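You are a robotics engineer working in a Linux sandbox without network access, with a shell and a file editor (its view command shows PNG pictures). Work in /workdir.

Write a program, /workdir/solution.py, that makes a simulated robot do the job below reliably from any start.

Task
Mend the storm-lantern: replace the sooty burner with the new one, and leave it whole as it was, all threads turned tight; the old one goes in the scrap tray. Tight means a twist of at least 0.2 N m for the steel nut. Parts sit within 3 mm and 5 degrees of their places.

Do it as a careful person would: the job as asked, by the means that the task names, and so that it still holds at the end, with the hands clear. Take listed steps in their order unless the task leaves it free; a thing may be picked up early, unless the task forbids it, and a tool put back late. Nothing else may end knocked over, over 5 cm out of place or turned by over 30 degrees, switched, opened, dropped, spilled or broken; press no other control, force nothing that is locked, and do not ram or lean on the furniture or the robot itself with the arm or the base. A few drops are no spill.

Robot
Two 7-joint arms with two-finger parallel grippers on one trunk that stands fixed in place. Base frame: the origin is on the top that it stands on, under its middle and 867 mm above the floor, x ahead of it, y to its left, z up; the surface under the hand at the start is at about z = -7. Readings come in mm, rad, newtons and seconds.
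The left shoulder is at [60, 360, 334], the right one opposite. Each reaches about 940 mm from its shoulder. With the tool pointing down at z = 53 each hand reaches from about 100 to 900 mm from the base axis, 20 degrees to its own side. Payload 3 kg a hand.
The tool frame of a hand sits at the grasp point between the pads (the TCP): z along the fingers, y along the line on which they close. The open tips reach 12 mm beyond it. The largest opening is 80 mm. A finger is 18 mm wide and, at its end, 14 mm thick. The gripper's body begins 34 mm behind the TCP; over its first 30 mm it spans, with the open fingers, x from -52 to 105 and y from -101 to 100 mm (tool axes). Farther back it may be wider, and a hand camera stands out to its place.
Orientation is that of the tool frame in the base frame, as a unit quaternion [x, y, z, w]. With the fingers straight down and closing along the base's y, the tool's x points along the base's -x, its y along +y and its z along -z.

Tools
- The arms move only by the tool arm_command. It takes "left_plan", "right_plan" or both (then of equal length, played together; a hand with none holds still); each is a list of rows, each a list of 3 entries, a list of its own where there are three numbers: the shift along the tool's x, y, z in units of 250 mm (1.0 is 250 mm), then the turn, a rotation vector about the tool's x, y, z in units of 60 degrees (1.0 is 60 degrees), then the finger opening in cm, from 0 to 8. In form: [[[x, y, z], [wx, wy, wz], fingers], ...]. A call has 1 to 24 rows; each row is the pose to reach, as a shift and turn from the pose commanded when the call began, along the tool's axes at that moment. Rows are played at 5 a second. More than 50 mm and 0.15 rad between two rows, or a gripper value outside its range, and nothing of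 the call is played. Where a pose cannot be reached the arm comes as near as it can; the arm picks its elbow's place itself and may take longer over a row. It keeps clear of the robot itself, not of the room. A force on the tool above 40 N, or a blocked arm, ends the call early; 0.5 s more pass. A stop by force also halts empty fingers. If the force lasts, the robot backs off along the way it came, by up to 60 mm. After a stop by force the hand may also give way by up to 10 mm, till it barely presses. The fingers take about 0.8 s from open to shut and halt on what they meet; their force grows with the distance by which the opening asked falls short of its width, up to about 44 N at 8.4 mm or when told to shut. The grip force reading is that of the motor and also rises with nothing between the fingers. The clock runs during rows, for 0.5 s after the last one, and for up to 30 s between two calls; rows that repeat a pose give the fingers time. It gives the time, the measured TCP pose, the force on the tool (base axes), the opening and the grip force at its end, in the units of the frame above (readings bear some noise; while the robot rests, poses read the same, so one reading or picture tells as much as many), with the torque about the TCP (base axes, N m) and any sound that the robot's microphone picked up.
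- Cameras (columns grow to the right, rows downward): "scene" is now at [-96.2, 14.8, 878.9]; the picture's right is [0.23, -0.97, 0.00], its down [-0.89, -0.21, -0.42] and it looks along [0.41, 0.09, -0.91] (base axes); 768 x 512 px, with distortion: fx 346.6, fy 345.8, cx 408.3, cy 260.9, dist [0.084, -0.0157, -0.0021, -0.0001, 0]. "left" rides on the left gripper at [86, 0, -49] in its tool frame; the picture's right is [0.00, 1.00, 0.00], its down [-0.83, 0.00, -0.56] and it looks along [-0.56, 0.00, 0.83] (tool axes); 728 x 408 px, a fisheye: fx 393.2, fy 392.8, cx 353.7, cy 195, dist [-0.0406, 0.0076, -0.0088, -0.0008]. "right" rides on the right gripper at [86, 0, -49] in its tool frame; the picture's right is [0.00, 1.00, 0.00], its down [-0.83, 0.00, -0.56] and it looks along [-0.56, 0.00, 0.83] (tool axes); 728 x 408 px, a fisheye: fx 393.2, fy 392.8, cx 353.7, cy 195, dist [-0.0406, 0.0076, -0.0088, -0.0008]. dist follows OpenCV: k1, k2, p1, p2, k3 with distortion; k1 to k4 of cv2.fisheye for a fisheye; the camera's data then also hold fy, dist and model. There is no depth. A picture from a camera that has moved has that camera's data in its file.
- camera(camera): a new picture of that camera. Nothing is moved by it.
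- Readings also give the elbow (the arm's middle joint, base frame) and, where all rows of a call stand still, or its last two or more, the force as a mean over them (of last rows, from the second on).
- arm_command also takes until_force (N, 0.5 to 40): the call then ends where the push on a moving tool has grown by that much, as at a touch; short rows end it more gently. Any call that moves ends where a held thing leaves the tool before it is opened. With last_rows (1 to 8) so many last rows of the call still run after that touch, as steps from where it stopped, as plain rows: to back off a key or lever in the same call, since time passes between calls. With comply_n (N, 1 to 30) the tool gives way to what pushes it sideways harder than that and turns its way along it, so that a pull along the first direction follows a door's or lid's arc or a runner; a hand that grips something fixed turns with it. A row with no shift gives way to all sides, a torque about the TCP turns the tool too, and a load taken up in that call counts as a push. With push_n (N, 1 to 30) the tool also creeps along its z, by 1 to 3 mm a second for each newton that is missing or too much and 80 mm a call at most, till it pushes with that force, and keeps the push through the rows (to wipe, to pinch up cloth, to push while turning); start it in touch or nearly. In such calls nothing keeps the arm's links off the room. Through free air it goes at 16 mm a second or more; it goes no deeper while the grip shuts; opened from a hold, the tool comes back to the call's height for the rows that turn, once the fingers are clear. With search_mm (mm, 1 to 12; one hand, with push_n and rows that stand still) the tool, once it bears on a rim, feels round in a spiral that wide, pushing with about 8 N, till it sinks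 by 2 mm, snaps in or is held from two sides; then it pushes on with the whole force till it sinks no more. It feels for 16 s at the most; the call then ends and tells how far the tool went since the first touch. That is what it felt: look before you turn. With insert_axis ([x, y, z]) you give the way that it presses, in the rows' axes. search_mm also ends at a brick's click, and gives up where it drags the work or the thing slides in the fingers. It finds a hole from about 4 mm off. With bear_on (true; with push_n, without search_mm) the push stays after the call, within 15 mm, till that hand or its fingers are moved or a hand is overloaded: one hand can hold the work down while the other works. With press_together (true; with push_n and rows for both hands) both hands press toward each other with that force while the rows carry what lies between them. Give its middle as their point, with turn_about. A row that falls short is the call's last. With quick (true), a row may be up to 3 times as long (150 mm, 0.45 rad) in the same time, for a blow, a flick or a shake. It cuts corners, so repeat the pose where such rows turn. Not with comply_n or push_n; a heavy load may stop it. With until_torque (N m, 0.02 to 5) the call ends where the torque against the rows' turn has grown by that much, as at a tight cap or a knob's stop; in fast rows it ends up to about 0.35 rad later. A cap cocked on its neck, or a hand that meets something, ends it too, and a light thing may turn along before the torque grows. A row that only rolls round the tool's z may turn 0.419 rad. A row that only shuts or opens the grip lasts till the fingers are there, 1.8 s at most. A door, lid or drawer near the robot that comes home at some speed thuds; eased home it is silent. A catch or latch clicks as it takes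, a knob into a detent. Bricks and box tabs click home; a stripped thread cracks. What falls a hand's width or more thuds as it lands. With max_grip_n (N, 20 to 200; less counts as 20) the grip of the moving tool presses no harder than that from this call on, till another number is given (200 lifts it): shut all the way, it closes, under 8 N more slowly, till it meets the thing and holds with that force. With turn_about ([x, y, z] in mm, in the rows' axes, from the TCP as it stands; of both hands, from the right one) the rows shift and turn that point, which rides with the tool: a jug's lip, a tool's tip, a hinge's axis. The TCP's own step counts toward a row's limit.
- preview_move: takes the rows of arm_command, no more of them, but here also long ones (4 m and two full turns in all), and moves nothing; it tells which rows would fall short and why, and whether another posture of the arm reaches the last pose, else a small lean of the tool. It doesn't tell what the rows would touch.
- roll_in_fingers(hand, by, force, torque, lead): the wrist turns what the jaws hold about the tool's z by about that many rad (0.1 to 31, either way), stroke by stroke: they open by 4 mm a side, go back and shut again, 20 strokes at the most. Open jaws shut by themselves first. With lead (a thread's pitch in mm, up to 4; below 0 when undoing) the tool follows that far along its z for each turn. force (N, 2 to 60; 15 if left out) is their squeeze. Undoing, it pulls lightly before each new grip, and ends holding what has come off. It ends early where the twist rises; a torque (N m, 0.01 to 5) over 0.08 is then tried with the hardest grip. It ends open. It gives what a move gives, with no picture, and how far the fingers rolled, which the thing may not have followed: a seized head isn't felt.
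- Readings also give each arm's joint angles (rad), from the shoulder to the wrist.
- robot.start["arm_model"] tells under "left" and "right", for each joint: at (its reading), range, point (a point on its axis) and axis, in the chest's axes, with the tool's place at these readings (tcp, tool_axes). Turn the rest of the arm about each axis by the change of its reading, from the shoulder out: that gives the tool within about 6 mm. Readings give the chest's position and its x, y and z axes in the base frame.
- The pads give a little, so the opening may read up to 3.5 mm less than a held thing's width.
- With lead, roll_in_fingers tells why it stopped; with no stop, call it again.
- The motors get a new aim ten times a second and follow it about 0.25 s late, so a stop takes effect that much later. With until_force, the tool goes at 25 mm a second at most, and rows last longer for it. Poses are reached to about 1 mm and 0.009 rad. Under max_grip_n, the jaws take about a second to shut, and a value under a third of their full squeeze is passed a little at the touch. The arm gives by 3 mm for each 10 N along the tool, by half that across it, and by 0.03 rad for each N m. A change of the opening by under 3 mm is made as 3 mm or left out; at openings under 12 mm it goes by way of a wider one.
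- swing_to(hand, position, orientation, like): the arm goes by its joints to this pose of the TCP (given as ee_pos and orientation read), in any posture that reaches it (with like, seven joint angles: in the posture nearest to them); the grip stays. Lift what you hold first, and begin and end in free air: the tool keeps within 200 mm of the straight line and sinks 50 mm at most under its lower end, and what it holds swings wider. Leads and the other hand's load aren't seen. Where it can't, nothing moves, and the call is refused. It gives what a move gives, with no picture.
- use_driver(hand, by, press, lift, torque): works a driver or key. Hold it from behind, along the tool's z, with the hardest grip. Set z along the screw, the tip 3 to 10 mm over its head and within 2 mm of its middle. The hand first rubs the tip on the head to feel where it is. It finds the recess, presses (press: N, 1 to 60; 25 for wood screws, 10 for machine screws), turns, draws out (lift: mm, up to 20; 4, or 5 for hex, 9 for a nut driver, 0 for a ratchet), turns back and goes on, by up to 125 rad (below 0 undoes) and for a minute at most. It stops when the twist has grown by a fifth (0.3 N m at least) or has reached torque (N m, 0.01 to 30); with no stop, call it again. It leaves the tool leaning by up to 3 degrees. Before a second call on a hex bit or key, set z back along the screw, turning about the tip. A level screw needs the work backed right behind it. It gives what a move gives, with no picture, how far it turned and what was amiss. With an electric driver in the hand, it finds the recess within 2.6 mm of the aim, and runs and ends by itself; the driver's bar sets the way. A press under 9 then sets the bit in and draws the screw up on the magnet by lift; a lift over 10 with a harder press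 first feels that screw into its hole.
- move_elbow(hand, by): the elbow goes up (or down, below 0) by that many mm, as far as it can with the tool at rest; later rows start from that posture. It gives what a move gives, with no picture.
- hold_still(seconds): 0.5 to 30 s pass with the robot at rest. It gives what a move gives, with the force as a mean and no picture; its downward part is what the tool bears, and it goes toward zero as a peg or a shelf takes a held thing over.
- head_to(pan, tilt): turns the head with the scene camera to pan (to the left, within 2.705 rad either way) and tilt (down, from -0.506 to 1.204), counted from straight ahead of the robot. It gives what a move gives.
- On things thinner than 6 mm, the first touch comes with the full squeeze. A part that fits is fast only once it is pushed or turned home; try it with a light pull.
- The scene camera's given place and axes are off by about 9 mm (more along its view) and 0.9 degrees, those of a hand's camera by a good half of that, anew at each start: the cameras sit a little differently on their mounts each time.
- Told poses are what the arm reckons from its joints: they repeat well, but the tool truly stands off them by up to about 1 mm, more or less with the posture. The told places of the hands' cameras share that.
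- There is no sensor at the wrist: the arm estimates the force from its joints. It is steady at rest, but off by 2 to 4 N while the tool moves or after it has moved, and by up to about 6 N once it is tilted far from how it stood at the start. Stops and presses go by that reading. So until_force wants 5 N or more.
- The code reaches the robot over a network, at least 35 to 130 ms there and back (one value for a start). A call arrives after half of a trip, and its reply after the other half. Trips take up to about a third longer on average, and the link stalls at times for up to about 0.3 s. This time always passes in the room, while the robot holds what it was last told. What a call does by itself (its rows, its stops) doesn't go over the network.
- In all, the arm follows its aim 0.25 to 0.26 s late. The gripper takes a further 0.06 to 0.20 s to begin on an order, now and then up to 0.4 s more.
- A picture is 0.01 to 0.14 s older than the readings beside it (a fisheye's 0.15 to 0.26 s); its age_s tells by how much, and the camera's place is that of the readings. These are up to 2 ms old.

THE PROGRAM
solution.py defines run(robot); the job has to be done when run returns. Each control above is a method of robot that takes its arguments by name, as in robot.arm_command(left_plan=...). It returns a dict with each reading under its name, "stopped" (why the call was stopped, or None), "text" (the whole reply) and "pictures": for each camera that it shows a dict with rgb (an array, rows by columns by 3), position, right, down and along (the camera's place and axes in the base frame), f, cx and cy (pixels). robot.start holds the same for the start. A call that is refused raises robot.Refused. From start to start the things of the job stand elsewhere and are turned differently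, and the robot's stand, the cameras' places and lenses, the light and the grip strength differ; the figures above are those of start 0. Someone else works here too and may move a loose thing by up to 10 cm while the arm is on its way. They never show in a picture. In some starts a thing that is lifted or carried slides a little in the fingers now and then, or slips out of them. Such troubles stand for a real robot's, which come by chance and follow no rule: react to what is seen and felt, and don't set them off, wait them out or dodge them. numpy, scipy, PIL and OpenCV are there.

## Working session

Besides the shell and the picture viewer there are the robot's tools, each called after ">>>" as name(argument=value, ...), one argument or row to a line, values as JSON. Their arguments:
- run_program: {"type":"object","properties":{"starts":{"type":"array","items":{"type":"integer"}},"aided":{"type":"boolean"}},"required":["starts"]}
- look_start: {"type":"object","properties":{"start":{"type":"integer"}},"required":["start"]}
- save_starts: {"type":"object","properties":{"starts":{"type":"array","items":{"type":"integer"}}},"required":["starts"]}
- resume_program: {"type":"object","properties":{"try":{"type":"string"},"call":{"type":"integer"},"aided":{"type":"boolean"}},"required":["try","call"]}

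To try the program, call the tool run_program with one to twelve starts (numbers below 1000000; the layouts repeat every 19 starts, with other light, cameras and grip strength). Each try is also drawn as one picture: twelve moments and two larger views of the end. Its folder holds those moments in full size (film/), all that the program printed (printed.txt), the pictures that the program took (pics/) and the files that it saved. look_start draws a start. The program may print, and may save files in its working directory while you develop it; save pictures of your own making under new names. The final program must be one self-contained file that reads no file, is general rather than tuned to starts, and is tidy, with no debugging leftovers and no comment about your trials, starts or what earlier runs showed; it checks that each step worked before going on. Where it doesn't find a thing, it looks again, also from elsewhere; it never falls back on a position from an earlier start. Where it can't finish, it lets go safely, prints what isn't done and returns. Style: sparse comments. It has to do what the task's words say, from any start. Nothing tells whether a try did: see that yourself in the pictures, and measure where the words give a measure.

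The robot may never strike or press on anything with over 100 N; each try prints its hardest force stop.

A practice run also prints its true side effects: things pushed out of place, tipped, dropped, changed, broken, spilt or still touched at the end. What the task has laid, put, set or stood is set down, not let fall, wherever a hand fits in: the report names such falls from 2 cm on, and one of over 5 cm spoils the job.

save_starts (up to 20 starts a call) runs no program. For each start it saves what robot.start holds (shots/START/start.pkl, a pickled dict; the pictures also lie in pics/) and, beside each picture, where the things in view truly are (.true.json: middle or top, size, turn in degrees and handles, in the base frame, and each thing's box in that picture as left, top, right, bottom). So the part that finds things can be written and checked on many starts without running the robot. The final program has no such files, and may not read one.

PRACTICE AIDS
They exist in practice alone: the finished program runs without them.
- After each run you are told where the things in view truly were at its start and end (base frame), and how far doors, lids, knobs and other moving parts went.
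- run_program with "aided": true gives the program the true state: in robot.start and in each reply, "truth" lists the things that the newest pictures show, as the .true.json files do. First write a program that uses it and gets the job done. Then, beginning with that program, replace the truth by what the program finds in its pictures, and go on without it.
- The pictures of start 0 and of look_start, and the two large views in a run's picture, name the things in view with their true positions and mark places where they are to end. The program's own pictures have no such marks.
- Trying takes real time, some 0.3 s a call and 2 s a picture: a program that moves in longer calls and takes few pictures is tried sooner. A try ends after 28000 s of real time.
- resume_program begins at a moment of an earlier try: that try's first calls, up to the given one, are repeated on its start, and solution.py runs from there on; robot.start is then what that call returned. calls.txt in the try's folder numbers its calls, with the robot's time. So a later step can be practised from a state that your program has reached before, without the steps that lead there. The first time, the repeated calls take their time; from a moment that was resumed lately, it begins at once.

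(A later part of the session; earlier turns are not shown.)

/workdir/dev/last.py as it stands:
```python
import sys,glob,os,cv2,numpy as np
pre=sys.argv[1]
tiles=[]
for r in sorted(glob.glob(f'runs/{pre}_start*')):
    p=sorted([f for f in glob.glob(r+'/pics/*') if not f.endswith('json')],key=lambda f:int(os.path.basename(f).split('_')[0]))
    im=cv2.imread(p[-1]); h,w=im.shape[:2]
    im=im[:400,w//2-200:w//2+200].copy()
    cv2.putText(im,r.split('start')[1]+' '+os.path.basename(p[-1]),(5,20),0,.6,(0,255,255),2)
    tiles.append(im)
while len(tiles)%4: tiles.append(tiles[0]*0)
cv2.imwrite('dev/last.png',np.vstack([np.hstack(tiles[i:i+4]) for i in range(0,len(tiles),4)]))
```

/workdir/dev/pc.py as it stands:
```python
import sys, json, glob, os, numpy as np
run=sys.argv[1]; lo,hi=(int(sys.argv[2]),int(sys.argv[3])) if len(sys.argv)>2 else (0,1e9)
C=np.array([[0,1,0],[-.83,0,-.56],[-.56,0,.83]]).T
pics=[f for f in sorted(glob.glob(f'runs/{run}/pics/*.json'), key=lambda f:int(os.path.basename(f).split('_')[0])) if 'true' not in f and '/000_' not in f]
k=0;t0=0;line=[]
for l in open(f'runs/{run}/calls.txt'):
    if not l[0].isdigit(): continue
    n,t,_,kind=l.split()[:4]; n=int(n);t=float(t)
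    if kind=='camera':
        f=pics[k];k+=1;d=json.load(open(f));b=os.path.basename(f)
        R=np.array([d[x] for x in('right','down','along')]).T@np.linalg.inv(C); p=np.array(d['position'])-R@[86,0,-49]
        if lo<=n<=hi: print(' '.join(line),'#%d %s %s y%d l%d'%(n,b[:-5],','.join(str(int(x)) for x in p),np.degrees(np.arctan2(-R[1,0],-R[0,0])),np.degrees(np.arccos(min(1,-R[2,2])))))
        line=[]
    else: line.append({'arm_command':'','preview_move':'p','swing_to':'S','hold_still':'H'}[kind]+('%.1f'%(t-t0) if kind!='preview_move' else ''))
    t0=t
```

>>> run_program(
  starts=[140,151,152,154,155,156,157,158,159,160,161,162],
)

```text
start 140: the program ran to its end; ended at 2709 s after 1714 calls; force stops 0; side effects: none; picture: runs/052_start140/film.png
truly, at the start (base frame, mm): red lantern tank middle [225.0, -183.0, 100.0], turned -69.0 degrees; new burner middle [169.0, -20.0, 30.0], turned -67.0 degrees; glass chimney middle [225.0, -183.0, 111.0], turned -69.0 degrees; red lantern hood middle [225.0, -183.0, 180.0], turned -69.0 degrees; steel nut middle [205.0, -132.0, 180.0], turned -69.0 degrees; steel nut middle [245.0, -235.0, 180.0], turned -69.0 degrees; sooty burner middle [225.0, -183.0, 69.0], turned -69.0 degrees; scrap top [275.0, -343.0, 11.0], turned -83.0 degrees; nut cracker lever middle [639.0, 10.0, 205.0], turned to -75.0 degrees (shut -75.0, open 4.0); filter tap middle [604.0, -549.0, 186.0], turned to 0.0 degrees (shut 0.0, open 90.0); soda maker head middle [731.0, -311.0, 324.0], turned to 80.0 degrees (shut 0.0, open 80.0); soda bottle middle [552.0, -213.0, 98.0], turned -83.0 degrees; mug middle [460.0, -473.0, 44.0], turned -63.0 degrees; gas button middle [786.0, -304.0, 333.0], slid to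 -0.0 (shut 0.0, open 5.0); wiping cloth middle [323.0, -526.0, 1.0], its own corners [[235.0, -453.0, 5.0], [249.0, -609.0, 1.0], [406.0, -597.0, 4.0], [391.0, -441.0, 1.0]], 100% lying open; scrap tray middle [275.0, -343.0, 18.0], turned -83.0 degrees
truly, at the end (base frame, mm): red lantern tank middle [226.0, -187.0, 100.0], turned -79.0 degrees; new burner middle [227.0, -187.0, 69.0], turned -115.0 degrees; glass chimney middle [226.0, -187.0, 111.0], turned -77.0 degrees; red lantern hood middle [227.0, -186.0, 180.0], turned -79.0 degrees; steel nut middle [216.0, -133.0, 180.0], turned -114.0 degrees; steel nut middle [237.0, -241.0, 180.0], turned -117.0 degrees; sooty burner middle [273.0, -342.0, 34.0], turned -17.0 degrees; scrap top [277.0, -342.0, 11.0], turned -83.0 degrees; wind-up lamp switch middle [578.0, -733.0, 131.0], turned to -11.0 degrees (shut -11.0, open 11.0); water jug middle [429.0, -661.0, 73.0], turned 67.0 degrees; filter tap middle [604.0, -549.0, 186.0], turned to 0.0 degrees (shut 0.0, open 90.0); wind-up lamp middle [581.0, -763.0, 63.0], turned -83.0 degrees
truly, parts that move: nut cracker lever turns from -75 (shut) to 4 (open) degrees: -75 at the start, -75 to -75 on the way, -75 at the end; filter tap turns from 0 (shut) to 90 (open) degrees: 0 at the start, 0 to 0 on the way, 0 at the end; soda maker head turns from 0 (shut) to 80 (open) degrees: 80 at the start, 80 to 80 on the way, 80 at the end; gas button slides from 0 (shut) to 5 (open) mm: -0 at the start, -0 to -0 on the way, -0 at the end; wind-up lamp switch turns from -11 (shut) to 11 (open) degrees: -11 at the start, -11 to -11 on the way, -11 at the end; pressing cup slides from 0 (shut) to 82 (open) mm: 82 at the start, 82 to 82 on the way, 82 at the end
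A nut took a twist of 0.26 N m
A nut took a twist of 0.33 N m
The lantern is mended

start 151: the program ran to its end; ended at 1264 s after 763 calls; force stops 0; side effects: none; picture: runs/052_start151/film.png
truly, at the start (base frame, mm): red lantern tank middle [249.0, 109.0, 102.0], turned -90.0 degrees; new burner middle [279.0, 414.0, 32.0], turned -107.0 degrees; glass chimney middle [249.0, 109.0, 113.0], turned -90.0 degrees; red lantern hood middle [249.0, 109.0, 182.0], turned -90.0 degrees; steel nut middle [249.0, 164.0, 182.0], turned -90.0 degrees; steel nut middle [249.0, 54.0, 182.0], turned -90.0 degrees; sooty burner middle [249.0, 109.0, 71.0], turned -90.0 degrees; scrap top [273.0, -91.0, 13.0], turned -93.0 degrees; soda maker head middle [707.0, -104.0, 326.0], turned to 80.0 degrees (shut 0.0, open 80.0); gas button middle [762.0, -107.0, 334.0], slid to -0.0 (shut 0.0, open 5.0); pressing cup middle [702.0, 497.0, 202.0], slid to 82.0 (shut 0.0, open 82.0); nut cracker lever middle [672.0, 228.0, 206.0], turned to -75.0 degrees (shut -75.0, open 4.0); soda bottle middle [548.0, 24.0, 100.0], turned -93.0 degrees; filter top middle [680.0, -323.0, 350.0], turned -93.0 degrees; filter tap middle [541.0, -316.0, 187.0], turned to 0.0 degrees (shut 0.0, open 90.0); soda maker middle [699.0, -103.0, 165.0], turned -93.0 degrees
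truly, at the end (base frame, mm): red lantern tank middle [248.0, 111.0, 102.0], turned -91.0 degrees; new burner middle [248.0, 110.0, 71.0], turned 83.0 degrees; glass chimney middle [248.0, 111.0, 113.0], turned -93.0 degrees; red lantern hood middle [248.0, 111.0, 182.0], turned -92.0 degrees; steel nut middle [249.0, 166.0, 182.0], turned 47.0 degrees; steel nut middle [247.0, 56.0, 182.0], turned -38.0 degrees; sooty burner middle [273.0, -91.0, 36.0], turned 21.0 degrees; scrap top [273.0, -91.0, 13.0], turned -93.0 degrees; coffee caddy middle [390.0, 754.0, 43.0], turned -93.0 degrees; wind-up lamp switch middle [482.0, -493.0, 133.0], turned to -11.0 degrees (shut -11.0, open 11.0); lamp crank middle [475.0, -629.0, 49.0], turned to -0.0 degrees (shut 0.0, open 360.0); coffee bean jar middle [525.0, 837.0, 50.0], turned -93.0 degrees
truly, parts that move: soda maker head turns from 0 (shut) to 80 (open) degrees: 80 at the start, 80 to 80 on the way, 80 at the end; gas button slides from 0 (shut) to 5 (open) mm: -0 at the start, -0 to -0 on the way, -0 at the end; pressing cup slides from 0 (shut) to 82 (open) mm: 82 at the start, 82 to 82 on the way, 82 at the end; nut cracker lever turns from -75 (shut) to 4 (open) degrees: -75 at the start, -75 to -75 on the way, -75 at the end; filter tap turns from 0 (shut) to 90 (open) degrees: 0 at the start, 0 to 0 on the way, 0 at the end; wind-up lamp switch turns from -11 (shut) to 11 (open) degrees: -11 at the start, -11 to -11 on the way, -11 at the end; lamp crank turns from 0 (shut) to 360 (open) degrees: -0 at the start, -0 to -0 on the way, -0 at the end
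A nut took a twist of 0.53 N m
A nut took a twist of 0.53 N m
The lantern is mended

start 152: the program ran to its end; ended at 1345 s after 815 calls; force stops 0; side effects: none; picture: runs/052_start152/film.png
truly, at the start (base frame, mm): red lantern tank middle [242.0, 142.0, 99.0], turned -102.0 degrees; new burner middle [333.0, 411.0, 29.0], turned -168.0 degrees; glass chimney middle [242.0, 142.0, 110.0], turned -102.0 degrees; red lantern hood middle [242.0, 142.0, 179.0], turned -102.0 degrees; steel nut middle [253.0, 196.0, 179.0], turned -102.0 degrees; steel nut middle [230.0, 88.0, 179.0], turned -102.0 degrees; sooty burner middle [242.0, 142.0, 68.0], turned -102.0 degrees; scrap top [226.0, -105.0, 10.0], turned -102.0 degrees; soda maker head middle [711.0, -162.0, 323.0], turned to 80.0 degrees (shut 0.0, open 80.0); gas button middle [765.0, -168.0, 332.0], slid to -0.0 (shut 0.0, open 5.0); nut cracker lever middle [696.0, 171.0, 204.0], turned to -75.0 degrees (shut -75.0, open 4.0); soda bottle middle [560.0, -25.0, 97.0], turned -96.0 degrees; orange half middle [496.0, 526.0, 28.0], turned -96.0 degrees; soda maker middle [703.0, -161.0, 162.0], turned -96.0 degrees; orange half middle [557.0, 481.0, 28.0], turned -96.0 degrees; orange half middle [565.0, 556.0, 28.0], turned -96.0 degrees
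truly, at the end (base frame, mm): red lantern tank middle [243.0, 144.0, 99.0], turned -104.0 degrees; new burner middle [243.0, 144.0, 68.0], turned 120.0 degrees; glass chimney middle [244.0, 145.0, 110.0], turned -106.0 degrees; red lantern hood middle [244.0, 144.0, 179.0], turned -104.0 degrees; steel nut middle [256.0, 198.0, 179.0], turned 52.0 degrees; steel nut middle [230.0, 91.0, 179.0], turned 46.0 degrees; sooty burner middle [208.0, -102.0, 33.0], turned 31.0 degrees; scrap top [228.0, -104.0, 10.0], turned -102.0 degrees; wind-up lamp switch middle [463.0, -537.0, 130.0], turned to -11.0 degrees (shut -11.0, open 11.0); lamp crank middle [448.0, -673.0, 46.0], turned to -0.0 degrees (shut 0.0, open 360.0); coffee caddy middle [445.0, 712.0, 40.0], turned -96.0 degrees
truly, parts that move: soda maker head turns from 0 (shut) to 80 (open) degrees: 80 at the start, 80 to 80 on the way, 80 at the end; gas button slides from 0 (shut) to 5 (open) mm: -0 at the start, -0 to -0 on the way, -0 at the end; nut cracker lever turns from -75 (shut) to 4 (open) degrees: -75 at the start, -75 to -75 on the way, -75 at the end; wind-up lamp switch turns from -11 (shut) to 11 (open) degrees: -11 at the start, -11 to -11 on the way, -11 at the end; lamp crank turns from 0 (shut) to 360 (open) degrees: -0 at the start, -0 to -0 on the way, -0 at the end; filter tap turns from 0 (shut) to 90 (open) degrees: 0 at the start, 0 to 0 on the way, 0 at the end; pressing cup slides from 0 (shut) to 82 (open) mm: 82 at the start, 82 to 82 on the way, 82 at the end
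A nut took a twist of 0.42 N m
A nut took a twist of 0.32 N m
The lantern is mended

start 154: the program ran to its end; ended at 1221 s after 758 calls; force stops 0; side effects: none; picture: runs/052_start154/film.png
truly, at the start (base frame, mm): red lantern tank middle [234.0, -166.0, 97.0], turned -130.0 degrees; new burner middle [218.0, 16.0, 27.0], turned 145.0 degrees; glass chimney middle [234.0, -166.0, 108.0], turned -130.0 degrees; red lantern hood middle [234.0, -166.0, 177.0], turned -130.0 degrees; steel nut middle [270.0, -123.0, 177.0], turned -130.0 degrees; steel nut middle [199.0, -208.0, 177.0], turned -130.0 degrees; sooty burner middle [234.0, -166.0, 66.0], turned -130.0 degrees; scrap top [276.0, -361.0, 8.0], turned -88.0 degrees; nut cracker lever middle [675.0, -1.0, 201.0], turned to -75.0 degrees (shut -75.0, open 4.0); filter tap middle [613.0, -557.0, 182.0], turned to 0.0 degrees (shut 0.0, open 90.0); mug middle [472.0, -474.0, 41.0], turned -66.0 degrees; water jug middle [432.0, -660.0, 70.0], turned 64.0 degrees; filter top middle [753.0, -546.0, 345.0], turned -86.0 degrees; pressing cup middle [671.0, 270.0, 196.0], slid to 82.0 (shut 0.0, open 82.0); wiping cloth middle [333.0, -521.0, -2.0], its own corners [[249.0, -443.0, 1.0], [255.0, -600.0, -2.0], [412.0, -596.0, 0.0], [405.0, -439.0, -2.0]], 100% lying open; soda bottle middle [577.0, -219.0, 95.0], turned -86.0 degrees
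truly, at the end (base frame, mm): red lantern tank middle [237.0, -167.0, 97.0], turned -131.0 degrees; new burner middle [236.0, -167.0, 66.0], turned 134.0 degrees; glass chimney middle [238.0, -167.0, 108.0], turned -108.0 degrees; red lantern hood middle [238.0, -166.0, 177.0], turned -131.0 degrees; steel nut middle [273.0, -125.0, 177.0], turned -86.0 degrees; steel nut middle [201.0, -208.0, 177.0], turned -96.0 degrees; sooty burner middle [276.0, -362.0, 31.0], turned -121.0 degrees; scrap top [277.0, -362.0, 8.0], turned -88.0 degrees; wind-up lamp switch middle [577.0, -740.0, 128.0], turned to -11.0 degrees (shut -11.0, open 11.0); water jug middle [432.0, -660.0, 70.0], turned 64.0 degrees; filter tap middle [613.0, -557.0, 182.0], turned to 0.0 degrees (shut 0.0, open 90.0); wind-up lamp middle [579.0, -770.0, 60.0], turned -86.0 degrees
truly, parts that move: nut cracker lever turns from -75 (shut) to 4 (open) degrees: -75 at the start, -75 to -75 on the way, -75 at the end; filter tap turns from 0 (shut) to 90 (open) degrees: 0 at the start, 0 to 0 on the way, 0 at the end; pressing cup slides from 0 (shut) to 82 (open) mm: 82 at the start, 82 to 82 on the way, 82 at the end; wind-up lamp switch turns from -11 (shut) to 11 (open) degrees: -11 at the start, -11 to -11 on the way, -11 at the end; soda maker head turns from 0 (shut) to 80 (open) degrees: 80 at the start, 80 to 80 on the way, 80 at the end
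A nut took a twist of 0.55 N m
A nut took a twist of 0.56 N m
The lantern is mended

start 155: the program ran to its end; ended at 1391 s after 833 calls; force stops 0; side effects: none; picture: runs/052_start155/film.png
truly, at the start (base frame, mm): red lantern tank middle [273.0, 106.0, 100.0], turned -105.0 degrees; new burner middle [243.0, 343.0, 30.0], turned -178.0 degrees; glass chimney middle [273.0, 106.0, 111.0], turned -105.0 degrees; red lantern hood middle [273.0, 106.0, 180.0], turned -105.0 degrees; steel nut middle [287.0, 159.0, 180.0], turned -105.0 degrees; steel nut middle [259.0, 53.0, 180.0], turned -105.0 degrees; sooty burner middle [273.0, 106.0, 69.0], turned -105.0 degrees; scrap top [289.0, -153.0, 11.0], turned -94.0 degrees; soda maker head middle [710.0, -203.0, 324.0], turned to 80.0 degrees (shut 0.0, open 80.0); pressing cup middle [703.0, 398.0, 200.0], slid to 82.0 (shut 0.0, open 82.0); gas button middle [765.0, -205.0, 333.0], slid to -0.0 (shut 0.0, open 5.0); soda bottle middle [551.0, -75.0, 98.0], turned -93.0 degrees; nut cracker lever middle [674.0, 129.0, 205.0], turned to -75.0 degrees (shut -75.0, open 4.0); orange half middle [516.0, 429.0, 29.0], turned -93.0 degrees; orange half middle [452.0, 470.0, 29.0], turned -93.0 degrees; orange half middle [519.0, 505.0, 29.0], turned -93.0 degrees
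truly, at the end (base frame, mm): red lantern tank middle [274.0, 106.0, 100.0], turned -107.0 degrees; new burner middle [274.0, 106.0, 69.0], turned 21.0 degrees; glass chimney middle [274.0, 107.0, 111.0], turned -25.0 degrees; red lantern hood middle [274.0, 105.0, 180.0], turned -107.0 degrees; steel nut middle [290.0, 159.0, 180.0], turned 40.0 degrees; steel nut middle [259.0, 53.0, 180.0], turned -73.0 degrees; sooty burner middle [290.0, -155.0, 34.0], turned -64.0 degrees; scrap top [290.0, -153.0, 11.0], turned -94.0 degrees; wind-up lamp switch middle [488.0, -593.0, 131.0], turned to -11.0 degrees (shut -11.0, open 11.0); lamp crank middle [481.0, -729.0, 48.0], turned to -0.0 degrees (shut 0.0, open 360.0); coffee caddy middle [389.0, 653.0, 41.0], turned -93.0 degrees; wind-up lamp middle [486.0, -623.0, 63.0], turned -93.0 degrees; coffee bean jar middle [523.0, 737.0, 48.0], turned -93.0 degrees
truly, parts that move: soda maker head turns from 0 (shut) to 80 (open) degrees: 80 at the start, 80 to 80 on the way, 80 at the end; pressing cup slides from 0 (shut) to 82 (open) mm: 82 at the start, 82 to 82 on the way, 82 at the end; gas button slides from 0 (shut) to 5 (open) mm: -0 at the start, -0 to -0 on the way, -0 at the end; nut cracker lever turns from -75 (shut) to 4 (open) degrees: -75 at the start, -75 to -75 on the way, -75 at the end; filter tap turns from 0 (shut) to 90 (open) degrees: 0 at the start, 0 to 0 on the way, 0 at the end; wind-up lamp switch turns from -11 (shut) to 11 (open) degrees: -11 at the start, -11 to -11 on the way, -11 at the end; lamp crank turns from 0 (shut) to 360 (open) degrees: -0 at the start, -0 to -0 on the way, -0 at the end
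Trying again: a pose was out of reach
Trying again: a pose was out of reach
Trying again: the nut left the fingers
A nut took a twist of 0.47 N m
A nut took a twist of 0.43 N m
The lantern is mended

start 156: the program ran to its end; ended at 1237 s after 760 calls; force stops 0; side effects: none; picture: runs/052_start156/film.png
truly, at the start (base frame, mm): red lantern tank middle [224.0, 190.0, 98.0], turned -79.0 degrees; new burner middle [189.0, 366.0, 28.0], turned -163.0 degrees; glass chimney middle [224.0, 190.0, 109.0], turned -79.0 degrees; red lantern hood middle [224.0, 190.0, 178.0], turned -79.0 degrees; steel nut middle [213.0, 244.0, 178.0], turned -79.0 degrees; steel nut middle [235.0, 136.0, 178.0], turned -79.0 degrees; sooty burner middle [224.0, 190.0, 67.0], turned -79.0 degrees; scrap top [214.0, 3.0, 9.0], turned -108.0 degrees; soda maker head middle [722.0, -142.0, 322.0], turned to 80.0 degrees (shut 0.0, open 80.0); nut cracker lever middle [659.0, 186.0, 202.0], turned to -75.0 degrees (shut -75.0, open 4.0); pressing cup middle [666.0, 456.0, 198.0], slid to 82.0 (shut 0.0, open 82.0); gas button middle [777.0, -140.0, 331.0], slid to -0.0 (shut 0.0, open 5.0); soda bottle middle [553.0, -28.0, 96.0], turned -88.0 degrees; orange half middle [410.0, 507.0, 27.0], turned -88.0 degrees; orange half middle [477.0, 472.0, 27.0], turned -88.0 degrees; orange half middle [474.0, 547.0, 27.0], turned -88.0 degrees
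truly, at the end (base frame, mm): red lantern tank middle [223.0, 190.0, 98.0], turned -79.0 degrees; new burner middle [223.0, 189.0, 67.0], turned 53.0 degrees; glass chimney middle [222.0, 190.0, 109.0], turned -87.0 degrees; red lantern hood middle [223.0, 190.0, 178.0], turned -79.0 degrees; steel nut middle [212.0, 244.0, 178.0], turned 13.0 degrees; steel nut middle [233.0, 136.0, 178.0], turned -167.0 degrees; sooty burner middle [213.0, 3.0, 32.0], turned -84.0 degrees; scrap top [214.0, 4.0, 9.0], turned -108.0 degrees; wind-up lamp switch middle [531.0, -549.0, 129.0], turned to -11.0 degrees (shut -11.0, open 11.0); coffee bean jar middle [459.0, 779.0, 46.0], turned -88.0 degrees; coffee caddy middle [333.0, 685.0, 39.0], turned -88.0 degrees; lamp crank middle [535.0, -686.0, 45.0], turned to -0.0 degrees (shut 0.0, open 360.0)
truly, parts that move: soda maker head turns from 0 (shut) to 80 (open) degrees: 80 at the start, 80 to 80 on the way, 80 at the end; nut cracker lever turns from -75 (shut) to 4 (open) degrees: -75 at the start, -75 to -75 on the way, -75 at the end; pressing cup slides from 0 (shut) to 82 (open) mm: 82 at the start, 82 to 82 on the way, 82 at the end; gas button slides from 0 (shut) to 5 (open) mm: -0 at the start, -0 to -0 on the way, -0 at the end; wind-up lamp switch turns from -11 (shut) to 11 (open) degrees: -11 at the start, -11 to -11 on the way, -11 at the end; lamp crank turns from 0 (shut) to 360 (open) degrees: -0 at the start, -0 to -0 on the way, -0 at the end; filter tap turns from 0 (shut) to 90 (open) degrees: 0 at the start, 0 to 0 on the way, 0 at the end
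A nut took a twist of 0.50 N m
A nut took a twist of 0.27 N m
The lantern is mended

start 157: the program ran to its end; ended at 1377 s after 849 calls; force stops 0; side effects: none; picture: runs/052_start157/film.png
truly, at the start (base frame, mm): red lantern tank middle [258.0, 32.0, 99.0], turned -114.0 degrees; new burner middle [182.0, 175.0, 29.0], turned 65.0 degrees; glass chimney middle [258.0, 32.0, 110.0], turned -114.0 degrees; red lantern hood middle [258.0, 32.0, 179.0], turned -114.0 degrees; steel nut middle [280.0, 82.0, 179.0], turned -114.0 degrees; steel nut middle [236.0, -19.0, 179.0], turned -114.0 degrees; sooty burner middle [258.0, 32.0, 68.0], turned -114.0 degrees; scrap top [296.0, -145.0, 10.0], turned -91.0 degrees; soda maker head middle [700.0, -178.0, 323.0], turned to 80.0 degrees (shut 0.0, open 80.0); gas button middle [755.0, -178.0, 332.0], slid to -0.0 (shut 0.0, open 5.0); filter top middle [681.0, -397.0, 347.0], turned -91.0 degrees; nut cracker lever middle [654.0, 153.0, 203.0], turned to -75.0 degrees (shut -75.0, open 4.0); filter crock middle [658.0, -397.0, 217.0], turned -91.0 degrees; filter tap middle [541.0, -395.0, 184.0], turned to 0.0 degrees (shut 0.0, open 90.0); pressing cup middle [675.0, 423.0, 199.0], slid to 82.0 (shut 0.0, open 82.0); soda maker middle [692.0, -177.0, 162.0], turned -91.0 degrees
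truly, at the end (base frame, mm): red lantern tank middle [256.0, 30.0, 99.0], turned -116.0 degrees; new burner middle [256.0, 31.0, 68.0], turned 153.0 degrees; glass chimney middle [256.0, 30.0, 110.0], turned -107.0 degrees; red lantern hood middle [256.0, 30.0, 179.0], turned -117.0 degrees; steel nut middle [280.0, 79.0, 179.0], turned 178.0 degrees; steel nut middle [232.0, -19.0, 179.0], turned -4.0 degrees; sooty burner middle [297.0, -146.0, 33.0], turned -137.0 degrees; scrap top [296.0, -145.0, 10.0], turned -91.0 degrees; wind-up lamp switch middle [488.0, -574.0, 130.0], turned to -11.0 degrees (shut -11.0, open 11.0); lamp crank middle [485.0, -710.0, 46.0], turned to -0.0 degrees (shut 0.0, open 360.0); coffee bean jar middle [486.0, 756.0, 47.0], turned -91.0 degrees; coffee caddy middle [355.0, 669.0, 40.0], turned -91.0 degrees; wind-up lamp middle [487.0, -604.0, 62.0], turned -91.0 degrees
truly, parts that move: soda maker head turns from 0 (shut) to 80 (open) degrees: 80 at the start, 80 to 80 on the way, 80 at the end; gas button slides from 0 (shut) to 5 (open) mm: -0 at the start, -0 to -0 on the way, -0 at the end; nut cracker lever turns from -75 (shut) to 4 (open) degrees: -75 at the start, -75 to -75 on the way, -75 at the end; filter tap turns from 0 (shut) to 90 (open) degrees: 0 at the start, 0 to 0 on the way, 0 at the end; pressing cup slides from 0 (shut) to 82 (open) mm: 82 at the start, 82 to 82 on the way, 82 at the end; wind-up lamp switch turns from -11 (shut) to 11 (open) degrees: -11 at the start, -11 to -11 on the way, -11 at the end; lamp crank turns from 0 (shut) to 360 (open) degrees: -0 at the start, -0 to -0 on the way, -0 at the end
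Trying again: the nut is not where it was
A nut took a twist of 0.39 N m
A nut took a twist of 0.27 N m
The lantern is mended

start 158: the program ran to its end; ended at 1280 s after 794 calls; force stops 0; side effects: none; picture: runs/052_start158/film.png
truly, at the start (base frame, mm): red lantern tank middle [292.0, -80.0, 96.0], turned -91.0 degrees; new burner middle [214.0, 108.0, 26.0], turned 67.0 degrees; glass chimney middle [292.0, -80.0, 107.0], turned -91.0 degrees; red lantern hood middle [292.0, -80.0, 176.0], turned -91.0 degrees; steel nut middle [293.0, -25.0, 176.0], turned -91.0 degrees; steel nut middle [291.0, -135.0, 176.0], turned -91.0 degrees; sooty burner middle [292.0, -80.0, 65.0], turned -91.0 degrees; scrap top [363.0, -280.0, 7.0], turned -80.0 degrees; nut cracker lever middle [655.0, 83.0, 201.0], turned to -75.0 degrees (shut -75.0, open 4.0); filter tap middle [652.0, -476.0, 182.0], turned to 0.0 degrees (shut 0.0, open 90.0); mug middle [504.0, -409.0, 40.0], turned -60.0 degrees; water jug middle [483.0, -598.0, 69.0], turned 70.0 degrees; wiping cloth middle [369.0, -470.0, -3.0], its own corners [[278.0, -402.0, 1.0], [301.0, -557.0, -3.0], [457.0, -536.0, 0.0], [433.0, -381.0, -3.0]], 100% lying open; filter top middle [790.0, -451.0, 344.0], turned -80.0 degrees; soda maker head middle [765.0, -232.0, 320.0], turned to 80.0 degrees (shut 0.0, open 80.0); soda bottle middle [581.0, -144.0, 94.0], turned -80.0 degrees
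truly, at the end (base frame, mm): red lantern tank middle [292.0, -83.0, 96.0], turned -95.0 degrees; new burner middle [293.0, -82.0, 65.0], turned 8.0 degrees; glass chimney middle [292.0, -83.0, 107.0], turned -86.0 degrees; red lantern hood middle [291.0, -83.0, 176.0], turned -95.0 degrees; steel nut middle [296.0, -28.0, 176.0], turned -14.0 degrees; steel nut middle [287.0, -138.0, 176.0], turned -42.0 degrees; sooty burner middle [364.0, -281.0, 30.0], turned -33.0 degrees; scrap top [363.0, -280.0, 7.0], turned -80.0 degrees; wind-up lamp switch middle [636.0, -662.0, 127.0], turned to -11.0 degrees (shut -11.0, open 11.0); water jug middle [483.0, -598.0, 69.0], turned 70.0 degrees; coffee bean jar middle [371.0, 641.0, 44.0], turned -80.0 degrees
truly, parts that move: nut cracker lever turns from -75 (shut) to 4 (open) degrees: -75 at the start, -75 to -75 on the way, -75 at the end; filter tap turns from 0 (shut) to 90 (open) degrees: 0 at the start, 0 to 0 on the way, 0 at the end; soda maker head turns from 0 (shut) to 80 (open) degrees: 80 at the start, 80 to 80 on the way, 80 at the end; wind-up lamp switch turns from -11 (shut) to 11 (open) degrees: -11 at the start, -11 to -11 on the way, -11 at the end; pressing cup slides from 0 (shut) to 82 (open) mm: 82 at the start, 82 to 82 on the way, 82 at the end
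Trying again: the hood is not where it was
A nut took a twist of 0.38 N m
A nut took a twist of 0.55 N m
The lantern is mended

start 159: the program ran to its end; ended at 1239 s after 755 calls; force stops 0; side effects: none; picture: runs/052_start159/film.png
truly, at the start (base frame, mm): red lantern tank middle [225.0, -183.0, 97.0], turned -69.0 degrees; new burner middle [169.0, -20.0, 27.0], turned -67.0 degrees; glass chimney middle [225.0, -183.0, 108.0], turned -69.0 degrees; red lantern hood middle [225.0, -183.0, 177.0], turned -69.0 degrees; steel nut middle [205.0, -132.0, 177.0], turned -69.0 degrees; steel nut middle [245.0, -235.0, 177.0], turned -69.0 degrees; sooty burner middle [225.0, -183.0, 66.0], turned -69.0 degrees; scrap top [275.0, -343.0, 8.0], turned -83.0 degrees; nut cracker lever middle [639.0, 10.0, 202.0], turned to -75.0 degrees (shut -75.0, open 4.0); soda bottle middle [552.0, -213.0, 95.0], turned -83.0 degrees; filter tap middle [604.0, -549.0, 182.0], turned to 0.0 degrees (shut 0.0, open 90.0); pecan middle [552.0, -87.0, 6.0], turned -3.0 degrees; nut cracker middle [586.0, 3.0, 33.0], turned -83.0 degrees; pecan middle [596.0, -81.0, 6.0], turned -3.0 degrees; pressing cup middle [622.0, 280.0, 197.0], slid to 82.0 (shut 0.0, open 82.0); soda maker head middle [731.0, -311.0, 321.0], turned to 80.0 degrees (shut 0.0, open 80.0)
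truly, at the end (base frame, mm): red lantern tank middle [224.0, -183.0, 97.0], turned -71.0 degrees; new burner middle [225.0, -183.0, 66.0], turned -115.0 degrees; glass chimney middle [225.0, -183.0, 108.0], turned -70.0 degrees; red lantern hood middle [224.0, -182.0, 177.0], turned -72.0 degrees; steel nut middle [207.0, -131.0, 177.0], turned 77.0 degrees; steel nut middle [242.0, -235.0, 177.0], turned -57.0 degrees; sooty burner middle [276.0, -345.0, 31.0], turned -17.0 degrees; scrap top [275.0, -344.0, 8.0], turned -83.0 degrees; wind-up lamp switch middle [577.0, -734.0, 128.0], turned to -11.0 degrees (shut -11.0, open 11.0); water jug middle [429.0, -661.0, 70.0], turned 67.0 degrees; filter tap middle [604.0, -549.0, 182.0], turned to 0.0 degrees (shut 0.0, open 90.0); wind-up lamp middle [581.0, -763.0, 60.0], turned -83.0 degrees; filter top middle [743.0, -532.0, 345.0], turned -83.0 degrees
truly, parts that move: nut cracker lever turns from -75 (shut) to 4 (open) degrees: -75 at the start, -75 to -75 on the way, -75 at the end; filter tap turns from 0 (shut) to 90 (open) degrees: 0 at the start, 0 to 0 on the way, 0 at the end; pressing cup slides from 0 (shut) to 82 (open) mm: 82 at the start, 82 to 82 on the way, 82 at the end; soda maker head turns from 0 (shut) to 80 (open) degrees: 80 at the start, 80 to 80 on the way, 80 at the end; gas button slides from 0 (shut) to 5 (open) mm: -0 at the start, -0 to -0 on the way, -0 at the end; wind-up lamp switch turns from -11 (shut) to 11 (open) degrees: -11 at the start, -11 to -11 on the way, -11 at the end
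Trying again: the nut left the fingers
Trying again: the nut left the fingers
A nut took a twist of 0.49 N m
A nut took a twist of 0.44 N m
The lantern is mended

start 160: the program ran to its end; ended at 1275 s after 787 calls; force stops 1, the hardest at 60 N; side effects: none; picture: runs/052_start160/film.png
truly, at the start (base frame, mm): red lantern tank middle [276.0, 38.0, 94.0], turned -91.0 degrees; new burner middle [171.0, 290.0, 24.0], turned 152.0 degrees; glass chimney middle [276.0, 38.0, 105.0], turned -91.0 degrees; red lantern hood middle [276.0, 38.0, 174.0], turned -91.0 degrees; steel nut middle [276.0, 93.0, 174.0], turned -91.0 degrees; steel nut middle [275.0, -17.0, 174.0], turned -91.0 degrees; sooty burner middle [276.0, 38.0, 63.0], turned -91.0 degrees; scrap top [331.0, -131.0, 5.0], turned -83.0 degrees; filter top middle [747.0, -328.0, 342.0], turned -83.0 degrees; soda maker head middle [735.0, -108.0, 318.0], turned to 80.0 degrees (shut 0.0, open 80.0); filter tap middle [608.0, -345.0, 180.0], turned to 0.0 degrees (shut 0.0, open 90.0); filter crock middle [724.0, -331.0, 212.0], turned -83.0 degrees; nut cracker lever middle [645.0, 214.0, 199.0], turned to -75.0 degrees (shut -75.0, open 4.0); gas button middle [790.0, -101.0, 327.0], slid to -0.0 (shut 0.0, open 5.0); filter stand middle [754.0, -327.0, 65.0], turned -83.0 degrees; pressing cup middle [628.0, 484.0, 194.0], slid to 82.0 (shut 0.0, open 82.0)
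truly, at the end (base frame, mm): red lantern tank middle [276.0, 39.0, 94.0], turned -92.0 degrees; new burner middle [276.0, 39.0, 63.0], turned 48.0 degrees; glass chimney middle [276.0, 40.0, 105.0], turned -94.0 degrees; red lantern hood middle [276.0, 39.0, 174.0], turned -92.0 degrees; steel nut middle [278.0, 94.0, 174.0], turned -91.0 degrees; steel nut middle [274.0, -16.0, 174.0], turned 59.0 degrees; sooty burner middle [330.0, -131.0, 28.0], turned 163.0 degrees; scrap top [332.0, -131.0, 5.0], turned -83.0 degrees; coffee bean jar middle [395.0, 788.0, 42.0], turned -83.0 degrees; coffee caddy middle [277.0, 683.0, 35.0], turned -83.0 degrees
truly, parts that move: soda maker head turns from 0 (shut) to 80 (open) degrees: 80 at the start, 80 to 80 on the way, 80 at the end; filter tap turns from 0 (shut) to 90 (open) degrees: 0 at the start, 0 to 0 on the way, 0 at the end; nut cracker lever turns from -75 (shut) to 4 (open) degrees: -75 at the start, -75 to -75 on the way, -75 at the end; gas button slides from 0 (shut) to 5 (open) mm: -0 at the start, -0 to -0 on the way, -0 at the end; pressing cup slides from 0 (shut) to 82 (open) mm: 82 at the start, 82 to 82 on the way, 82 at the end; wind-up lamp switch turns from -11 (shut) to 11 (open) degrees: -11 at the start, -11 to -11 on the way, -11 at the end; lamp crank turns from 0 (shut) to 360 (open) degrees: -0 at the start, -0 to -0 on the way, -0 at the end
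Trying again: stopped in row 9 (right hand): the force on the tool passed its limit at 60 N (the readings are from after the stop); the commanded pose is now the measured one
Trying again: the hood is not where it was
A nut took a twist of 0.56 N m
A nut took a twist of 0.48 N m
The lantern is mended

start 161: the program ran to its end; ended at 1285 s after 781 calls; force stops 0; side effects: none; picture: runs/052_start161/film.png
truly, at the start (base frame, mm): red lantern tank middle [244.0, -231.0, 101.0], turned -65.0 degrees; new burner middle [175.0, -51.0, 31.0], turned -78.0 degrees; glass chimney middle [244.0, -231.0, 112.0], turned -65.0 degrees; red lantern hood middle [244.0, -231.0, 181.0], turned -65.0 degrees; steel nut middle [220.0, -182.0, 181.0], turned -65.0 degrees; steel nut middle [267.0, -281.0, 181.0], turned -65.0 degrees; sooty burner middle [244.0, -231.0, 70.0], turned -65.0 degrees; scrap top [336.0, -387.0, 12.0], turned -148.0 degrees; pressing cup middle [613.0, 129.0, 201.0], slid to 82.0 (shut 0.0, open 82.0); nut cracker lever middle [663.0, -136.0, 205.0], turned to -75.0 degrees (shut -75.0, open 4.0); tumbler middle [586.0, -11.0, 42.0], turned -76.0 degrees; orange half middle [425.0, 105.0, 30.0], turned -76.0 degrees; scrap tray middle [336.0, -387.0, 19.0], turned -148.0 degrees; orange half middle [353.0, 126.0, 30.0], turned -76.0 degrees; orange half middle [407.0, 179.0, 30.0], turned -76.0 degrees; round serving board middle [395.0, 137.0, 5.0], turned -76.0 degrees
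truly, at the end (base frame, mm): red lantern tank middle [243.0, -232.0, 101.0], turned -68.0 degrees; new burner middle [243.0, -231.0, 70.0], turned -116.0 degrees; glass chimney middle [243.0, -232.0, 112.0], turned -59.0 degrees; red lantern hood middle [243.0, -231.0, 181.0], turned -68.0 degrees; steel nut middle [223.0, -181.0, 181.0], turned 43.0 degrees; steel nut middle [263.0, -283.0, 181.0], turned -110.0 degrees; sooty burner middle [335.0, -389.0, 35.0], turned 156.0 degrees; scrap top [336.0, -387.0, 12.0], turned -148.0 degrees; filter tap middle [696.0, -695.0, 186.0], turned to 0.0 degrees (shut 0.0, open 90.0); water jug middle [535.0, -828.0, 74.0], turned 74.0 degrees
truly, parts that move: pressing cup slides from 0 (shut) to 82 (open) mm: 82 at the start, 82 to 82 on the way, 82 at the end; nut cracker lever turns from -75 (shut) to 4 (open) degrees: -75 at the start, -75 to -75 on the way, -75 at the end; filter tap turns from 0 (shut) to 90 (open) degrees: 0 at the start, 0 to 0 on the way, 0 at the end; soda maker head turns from 0 (shut) to 80 (open) degrees: 80 at the start, 80 to 80 on the way, 80 at the end
A nut took a twist of 0.52 N m
A nut took a twist of 0.55 N m
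The lantern is mended

start 162: the program ran to its end; ended at 1162 s after 747 calls; force stops 0; side effects: none; picture: runs/052_start162/film.png
truly, at the start (base frame, mm): red lantern tank middle [238.0, -118.0, 95.0], turned -83.0 degrees; new burner middle [189.0, 36.0, 25.0], turned 93.0 degrees; glass chimney middle [238.0, -118.0, 106.0], turned -83.0 degrees; red lantern hood middle [238.0, -118.0, 175.0], turned -83.0 degrees; steel nut middle [232.0, -63.0, 175.0], turned -83.0 degrees; steel nut middle [244.0, -173.0, 175.0], turned -83.0 degrees; sooty burner middle [238.0, -118.0, 64.0], turned -83.0 degrees; scrap top [282.0, -346.0, 6.0], turned -87.0 degrees; nut cracker lever middle [639.0, -45.0, 199.0], turned to -75.0 degrees (shut -75.0, open 4.0); filter tap middle [584.0, -602.0, 180.0], turned to 0.0 degrees (shut 0.0, open 90.0); pressing cup middle [632.0, 226.0, 195.0], slid to 82.0 (shut 0.0, open 82.0); filter top middle [723.0, -590.0, 343.0], turned -85.0 degrees; soda bottle middle [544.0, -264.0, 93.0], turned -85.0 degrees; nut cracker middle [586.0, -49.0, 31.0], turned -85.0 degrees; tumbler middle [584.0, 91.0, 36.0], turned -85.0 degrees; pecan middle [548.0, -138.0, 4.0], turned -5.0 degrees
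truly, at the end (base frame, mm): red lantern tank middle [241.0, -117.0, 95.0], turned -84.0 degrees; new burner middle [241.0, -117.0, 64.0], turned 67.0 degrees; glass chimney middle [240.0, -117.0, 106.0], turned -88.0 degrees; red lantern hood middle [241.0, -117.0, 175.0], turned -85.0 degrees; steel nut middle [236.0, -63.0, 175.0], turned -51.0 degrees; steel nut middle [246.0, -172.0, 175.0], turned -25.0 degrees; sooty burner middle [282.0, -347.0, 29.0], turned -82.0 degrees; scrap top [282.0, -346.0, 6.0], turned -87.0 degrees; wind-up lamp switch middle [550.0, -785.0, 126.0], turned to -11.0 degrees (shut -11.0, open 11.0); filter tap middle [584.0, -602.0, 180.0], turned to 0.0 degrees (shut 0.0, open 90.0); water jug middle [404.0, -707.0, 68.0], turned 65.0 degrees; filter top middle [723.0, -590.0, 343.0], turned -85.0 degrees; wind-up lamp middle [552.0, -815.0, 58.0], turned -85.0 degrees
truly, parts that move: nut cracker lever turns from -75 (shut) to 4 (open) degrees: -75 at the start, -75 to -75 on the way, -75 at the end; filter tap turns from 0 (shut) to 90 (open) degrees: 0 at the start, 0 to 0 on the way, 0 at the end; pressing cup slides from 0 (shut) to 82 (open) mm: 82 at the start, 82 to 82 on the way, 82 at the end; soda maker head turns from 0 (shut) to 80 (open) degrees: 80 at the start, 80 to 80 on the way, 80 at the end; wind-up lamp switch turns from -11 (shut) to 11 (open) degrees: -11 at the start, -11 to -11 on the way, -11 at the end
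A nut took a twist of 0.42 N m
A nut took a twist of 0.32 N m
The lantern is mended
```

```bash
cd /workdir && python dev/last.py 052; python dev/pc.py 052_start160 | grep -n right | cut -c1-170
```

```text
3:2.5 S2.2 2.5 S1.3 S1.6 p #17 021_right 344,-479,390 y0 l29
4:2.4 p #20 024_right 344,-159,389 y0 l29
5:13.6 S1.5 p #24 029_right 274,38,315 y99 l2
6:5.4 p #27 033_right 265,76,242 y106 l24
7:2.6 p #30 036_right 276,40,250 y46 l2
8:2.5 p #33 040_right 277,40,250 y-13 l2
9:5.4 p #36 044_right 276,40,250 y166 l2
10:2.4 p #39 047_right 276,39,250 y-133 l2
16:22.9 S1.1 5.8 2.6 S1.6 p 1.8 #73 088_right 204,261,170 y139 l20
46:2.0 3.8 S1.3 5.7 p 2.1 #333 373_right 276,51,225 y90 l19
47:1.5 #335 375_right 277,51,202 y90 l19
48:1.4 1.0 1.0 1.7 1.6 2.4 #342 382_right 276,39,199 y89 l19
49:2.4 2.3 p 2.0 #347 387_right 279,219,86 y149 l19
50:2.1 2.8 2.5 1.1 1.4 #353 394_right 268,226,51 y149 l19
51:3.2 1.8 p #357 398_right 275,39,227 y131 l2
52:2.2 #359 400_right 276,39,187 y131 l2
53:2.3 0.9 1.0 1.8 2.1 1.6 #366 407_right 275,40,164 y131 l2
54:4.3 3.4 p 1.5 #371 412_right 400,59,162 y29 l2
55:5.3 2.8 2.4 1.3 1.4 #377 419_right 400,60,129 y29 l2
56:5.0 2.1 p #381 423_right 276,39,228 y53 l2
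57:1.9 #383 425_right 276,39,108 y53 l2
58:1.4 2.0 2.1 1.6 #388 430_right 276,39,86 y53 l2
59:2.3 3.5 p 1.8 #393 435_right 331,-132,108 y-52 l2
60:2.0 2.7 2.7 1.2 1.3 #399 442_right 329,-132,72 y-53 l2
61:4.4 3.9 p 4.5 #404 447_right 381,360,58 y65 l2
62:1.1 0.9 1.0 1.8 1.5 1.6 2.4 3.2 p 1.0 #415 458_right 275,39,233 y53 l2
63:2.5 #417 460_right 274,38,91 y54 l2
64:1.8 1.0 0.9 2.2 1.2 1.3 #424 468_right 275,39,107 y53 l2
65:5.4 1.5 p 1.6 #429 473_right 400,60,130 y29 l2
66:1.8 0.9 1.0 1.8 1.9 1.6 1.9 3.4 p #439 483_right 275,39,302 y129 l2
67:5.5 #441 485_right 275,39,170 y129 l2
68:5.4 1.0 1.0 1.9 1.4 1.4 #448 493_right 275,39,185 y130 l2
70:3.0 4.4 S1.4 5.5 1.6 p 1.8 #474 520_right 246,191,174 y59 l2
71:1.8 3.1 p 2.2 #479 525_right 235,198,51 y148 l19
72:1.1 1.0 1.0 1.7 1.6 1.6 2.4 2.4 p 1.0 #490 536_right 275,40,239 y90 l19
73:1.9 #492 538_right 275,40,205 y90 l19
74:1.7 4.4 1.2 1.4 #497 543_right 275,51,202 y90 l19
75:4.3 2.0 p 1.0 S1.3 p 2.4 #505 552_right 420,-119,43 y53 l2
76:1.2 1.0 0.9 1.8 1.9 1.6 2.0 2.7 p #515 562_right 275,93,246 y129 l2
77:2.2 #517 564_right 274,92,210 y129 l2
78:2.2 1.0 1.0 2.3 1.2 1.4 #524 571_right 275,94,224 y130 l2
79:2.9 #526 573_right 275,94,224 y-102 l2
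80:1.7 2.0 1.5 1.0 3.4 1.1 1.2 3.7 #535 583_right 275,94,222 y-102 l2
81:1.5 1.0 1.0 1.7 1.6 1.0 3.3 1.2 1.2 3.7 #546 594_right 276,94,221 y-102 l2
82:1.6 1.0 1.0 1.8 1.5 3.4 1.2 1.2 3.7 #556 604_right 275,94,221 y-102 l2
83:1.5 1.0 1.0 1.7 1.4 3.4 1.1 1.2 3.8 #566 615_right 275,94,220 y-102 l2
84:1.6 1.0 1.0 1.7 1.4 3.4 1.1 1.2 3.7 #576 625_right 275,94,220 y-102 l2
85:1.6 1.0 2.0 1.5 3.4 1.2 1.2 3.7 #585 634_right 275,94,218 y-102 l2
86:1.6 1.0 0.9 1.8 1.4 3.3 1.2 2.6 2.7 #595 645_right 275,94,218 y145 l2
87:1.7 1.9 1.6 1.4 1.1 2.6 5.8 p 1.8 #605 655_right 379,300,43 y113 l2
88:1.2 1.0 1.0 1.8 1.3 1.6 2.0 3.2 p #615 665_right 276,-15,246 y94 l2
89:2.6 #617 667_right 276,-15,211 y94 l2
90:2.2 1.0 1.0 2.4 1.1 1.4 #624 674_right 276,-15,225 y94 l2
91:3.3 #626 676_right 276,-15,224 y-109 l2
92:1.1 0.9 1.0 1.8 1.4 0.9 3.4 1.2 1.2 3.8 #637 688_right 276,-16,223 y-109 l2
93:1.1 1.0 1.0 1.7 1.6 1.0 3.3 1.2 1.2 3.8 p 1.0 S1.2 S1.7 1.1 #653 704_right 275,-17,222 y-109 l2
94:1.1 1.0 1.0 1.7 1.6 3.4 1.1 1.2 3.9 #663 714_right 274,-16,220 y-109 l2
95:1.1 1.0 1.0 1.7 1.4 3.4 1.1 1.2 3.8 #673 725_right 275,-17,220 y-109 l2
96:1.2 0.9 1.8 1.6 3.4 1.1 1.2 3.8 #682 734_right 274,-17,220 y-109 l2
97:1.1 1.0 1.0 1.7 1.6 3.4 1.1 1.2 3.9 #692 744_right 274,-18,218 y-109 l2
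98:1.1 1.0 1.0 1.7 1.8 3.4 1.1 2.6 3.0 #702 754_right 274,-17,218 y150 l2
99:1.7 1.0 2.0 1.6 1.3 1.6 2.6 1.8 #711 764_right 273,-17,217 y147 l2
100:1.7 1.0 0.9 1.8 1.2 1.0 1.3 #719 772_right 274,-17,182 y138 l2
101:2.1 #721 774_right 274,-16,182 y131 l2
102:2.1 #723 776_right 274,-16,182 y123 l2
103:2.0 #725 778_right 274,-16,182 y115 l2
104:2.0 #727 780_right 274,-16,182 y107 l2
105:2.0 #729 782_right 274,-16,182 y99 l2
106:2.0 #731 784_right 274,-15,182 y91 l2
107:1.9 #733 786_right 274,-15,182 y83 l2
108:2.0 #735 788_right 274,-15,182 y75 l2
109:2.0 #737 790_right 274,-15,182 y67 l2
110:2.0 #739 792_right 275,-15,182 y59 l2
111:2.4 2.6 #742 795_right 274,-16,213 y59 l2
112:1.8 3.0 p 0.9 S2.0 p 1.2 #750 803_right 276,93,217 y141 l2
113:1.7 0.9 1.0 1.8 1.3 1.0 1.4 #758 812_right 277,93,181 y133 l2
114:2.0 #760 814_right 277,94,181 y125 l2
115:2.0 #762 816_right 277,94,181 y117 l2
116:2.0 #764 818_right 277,94,181 y109 l2
117:1.9 #766 820_right 277,94,181 y101 l2
118:1.9 #768 822_right 277,94,181 y93 l2
119:1.9 #770 824_right 277,94,180 y86 l2
120:1.9 #772 826_right 277,94,180 y78 l2
121:1.9 #774 828_right 277,94,180 y70 l2
122:1.9 #776 830_right 278,94,180 y62 l2
123:1.9 2.6 #779 833_right 277,93,213 y61 l2
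124:4.5 p #782 836_right 275,39,215 y159 l2
125: #783 837_right 275,39,215 y159 l2
```

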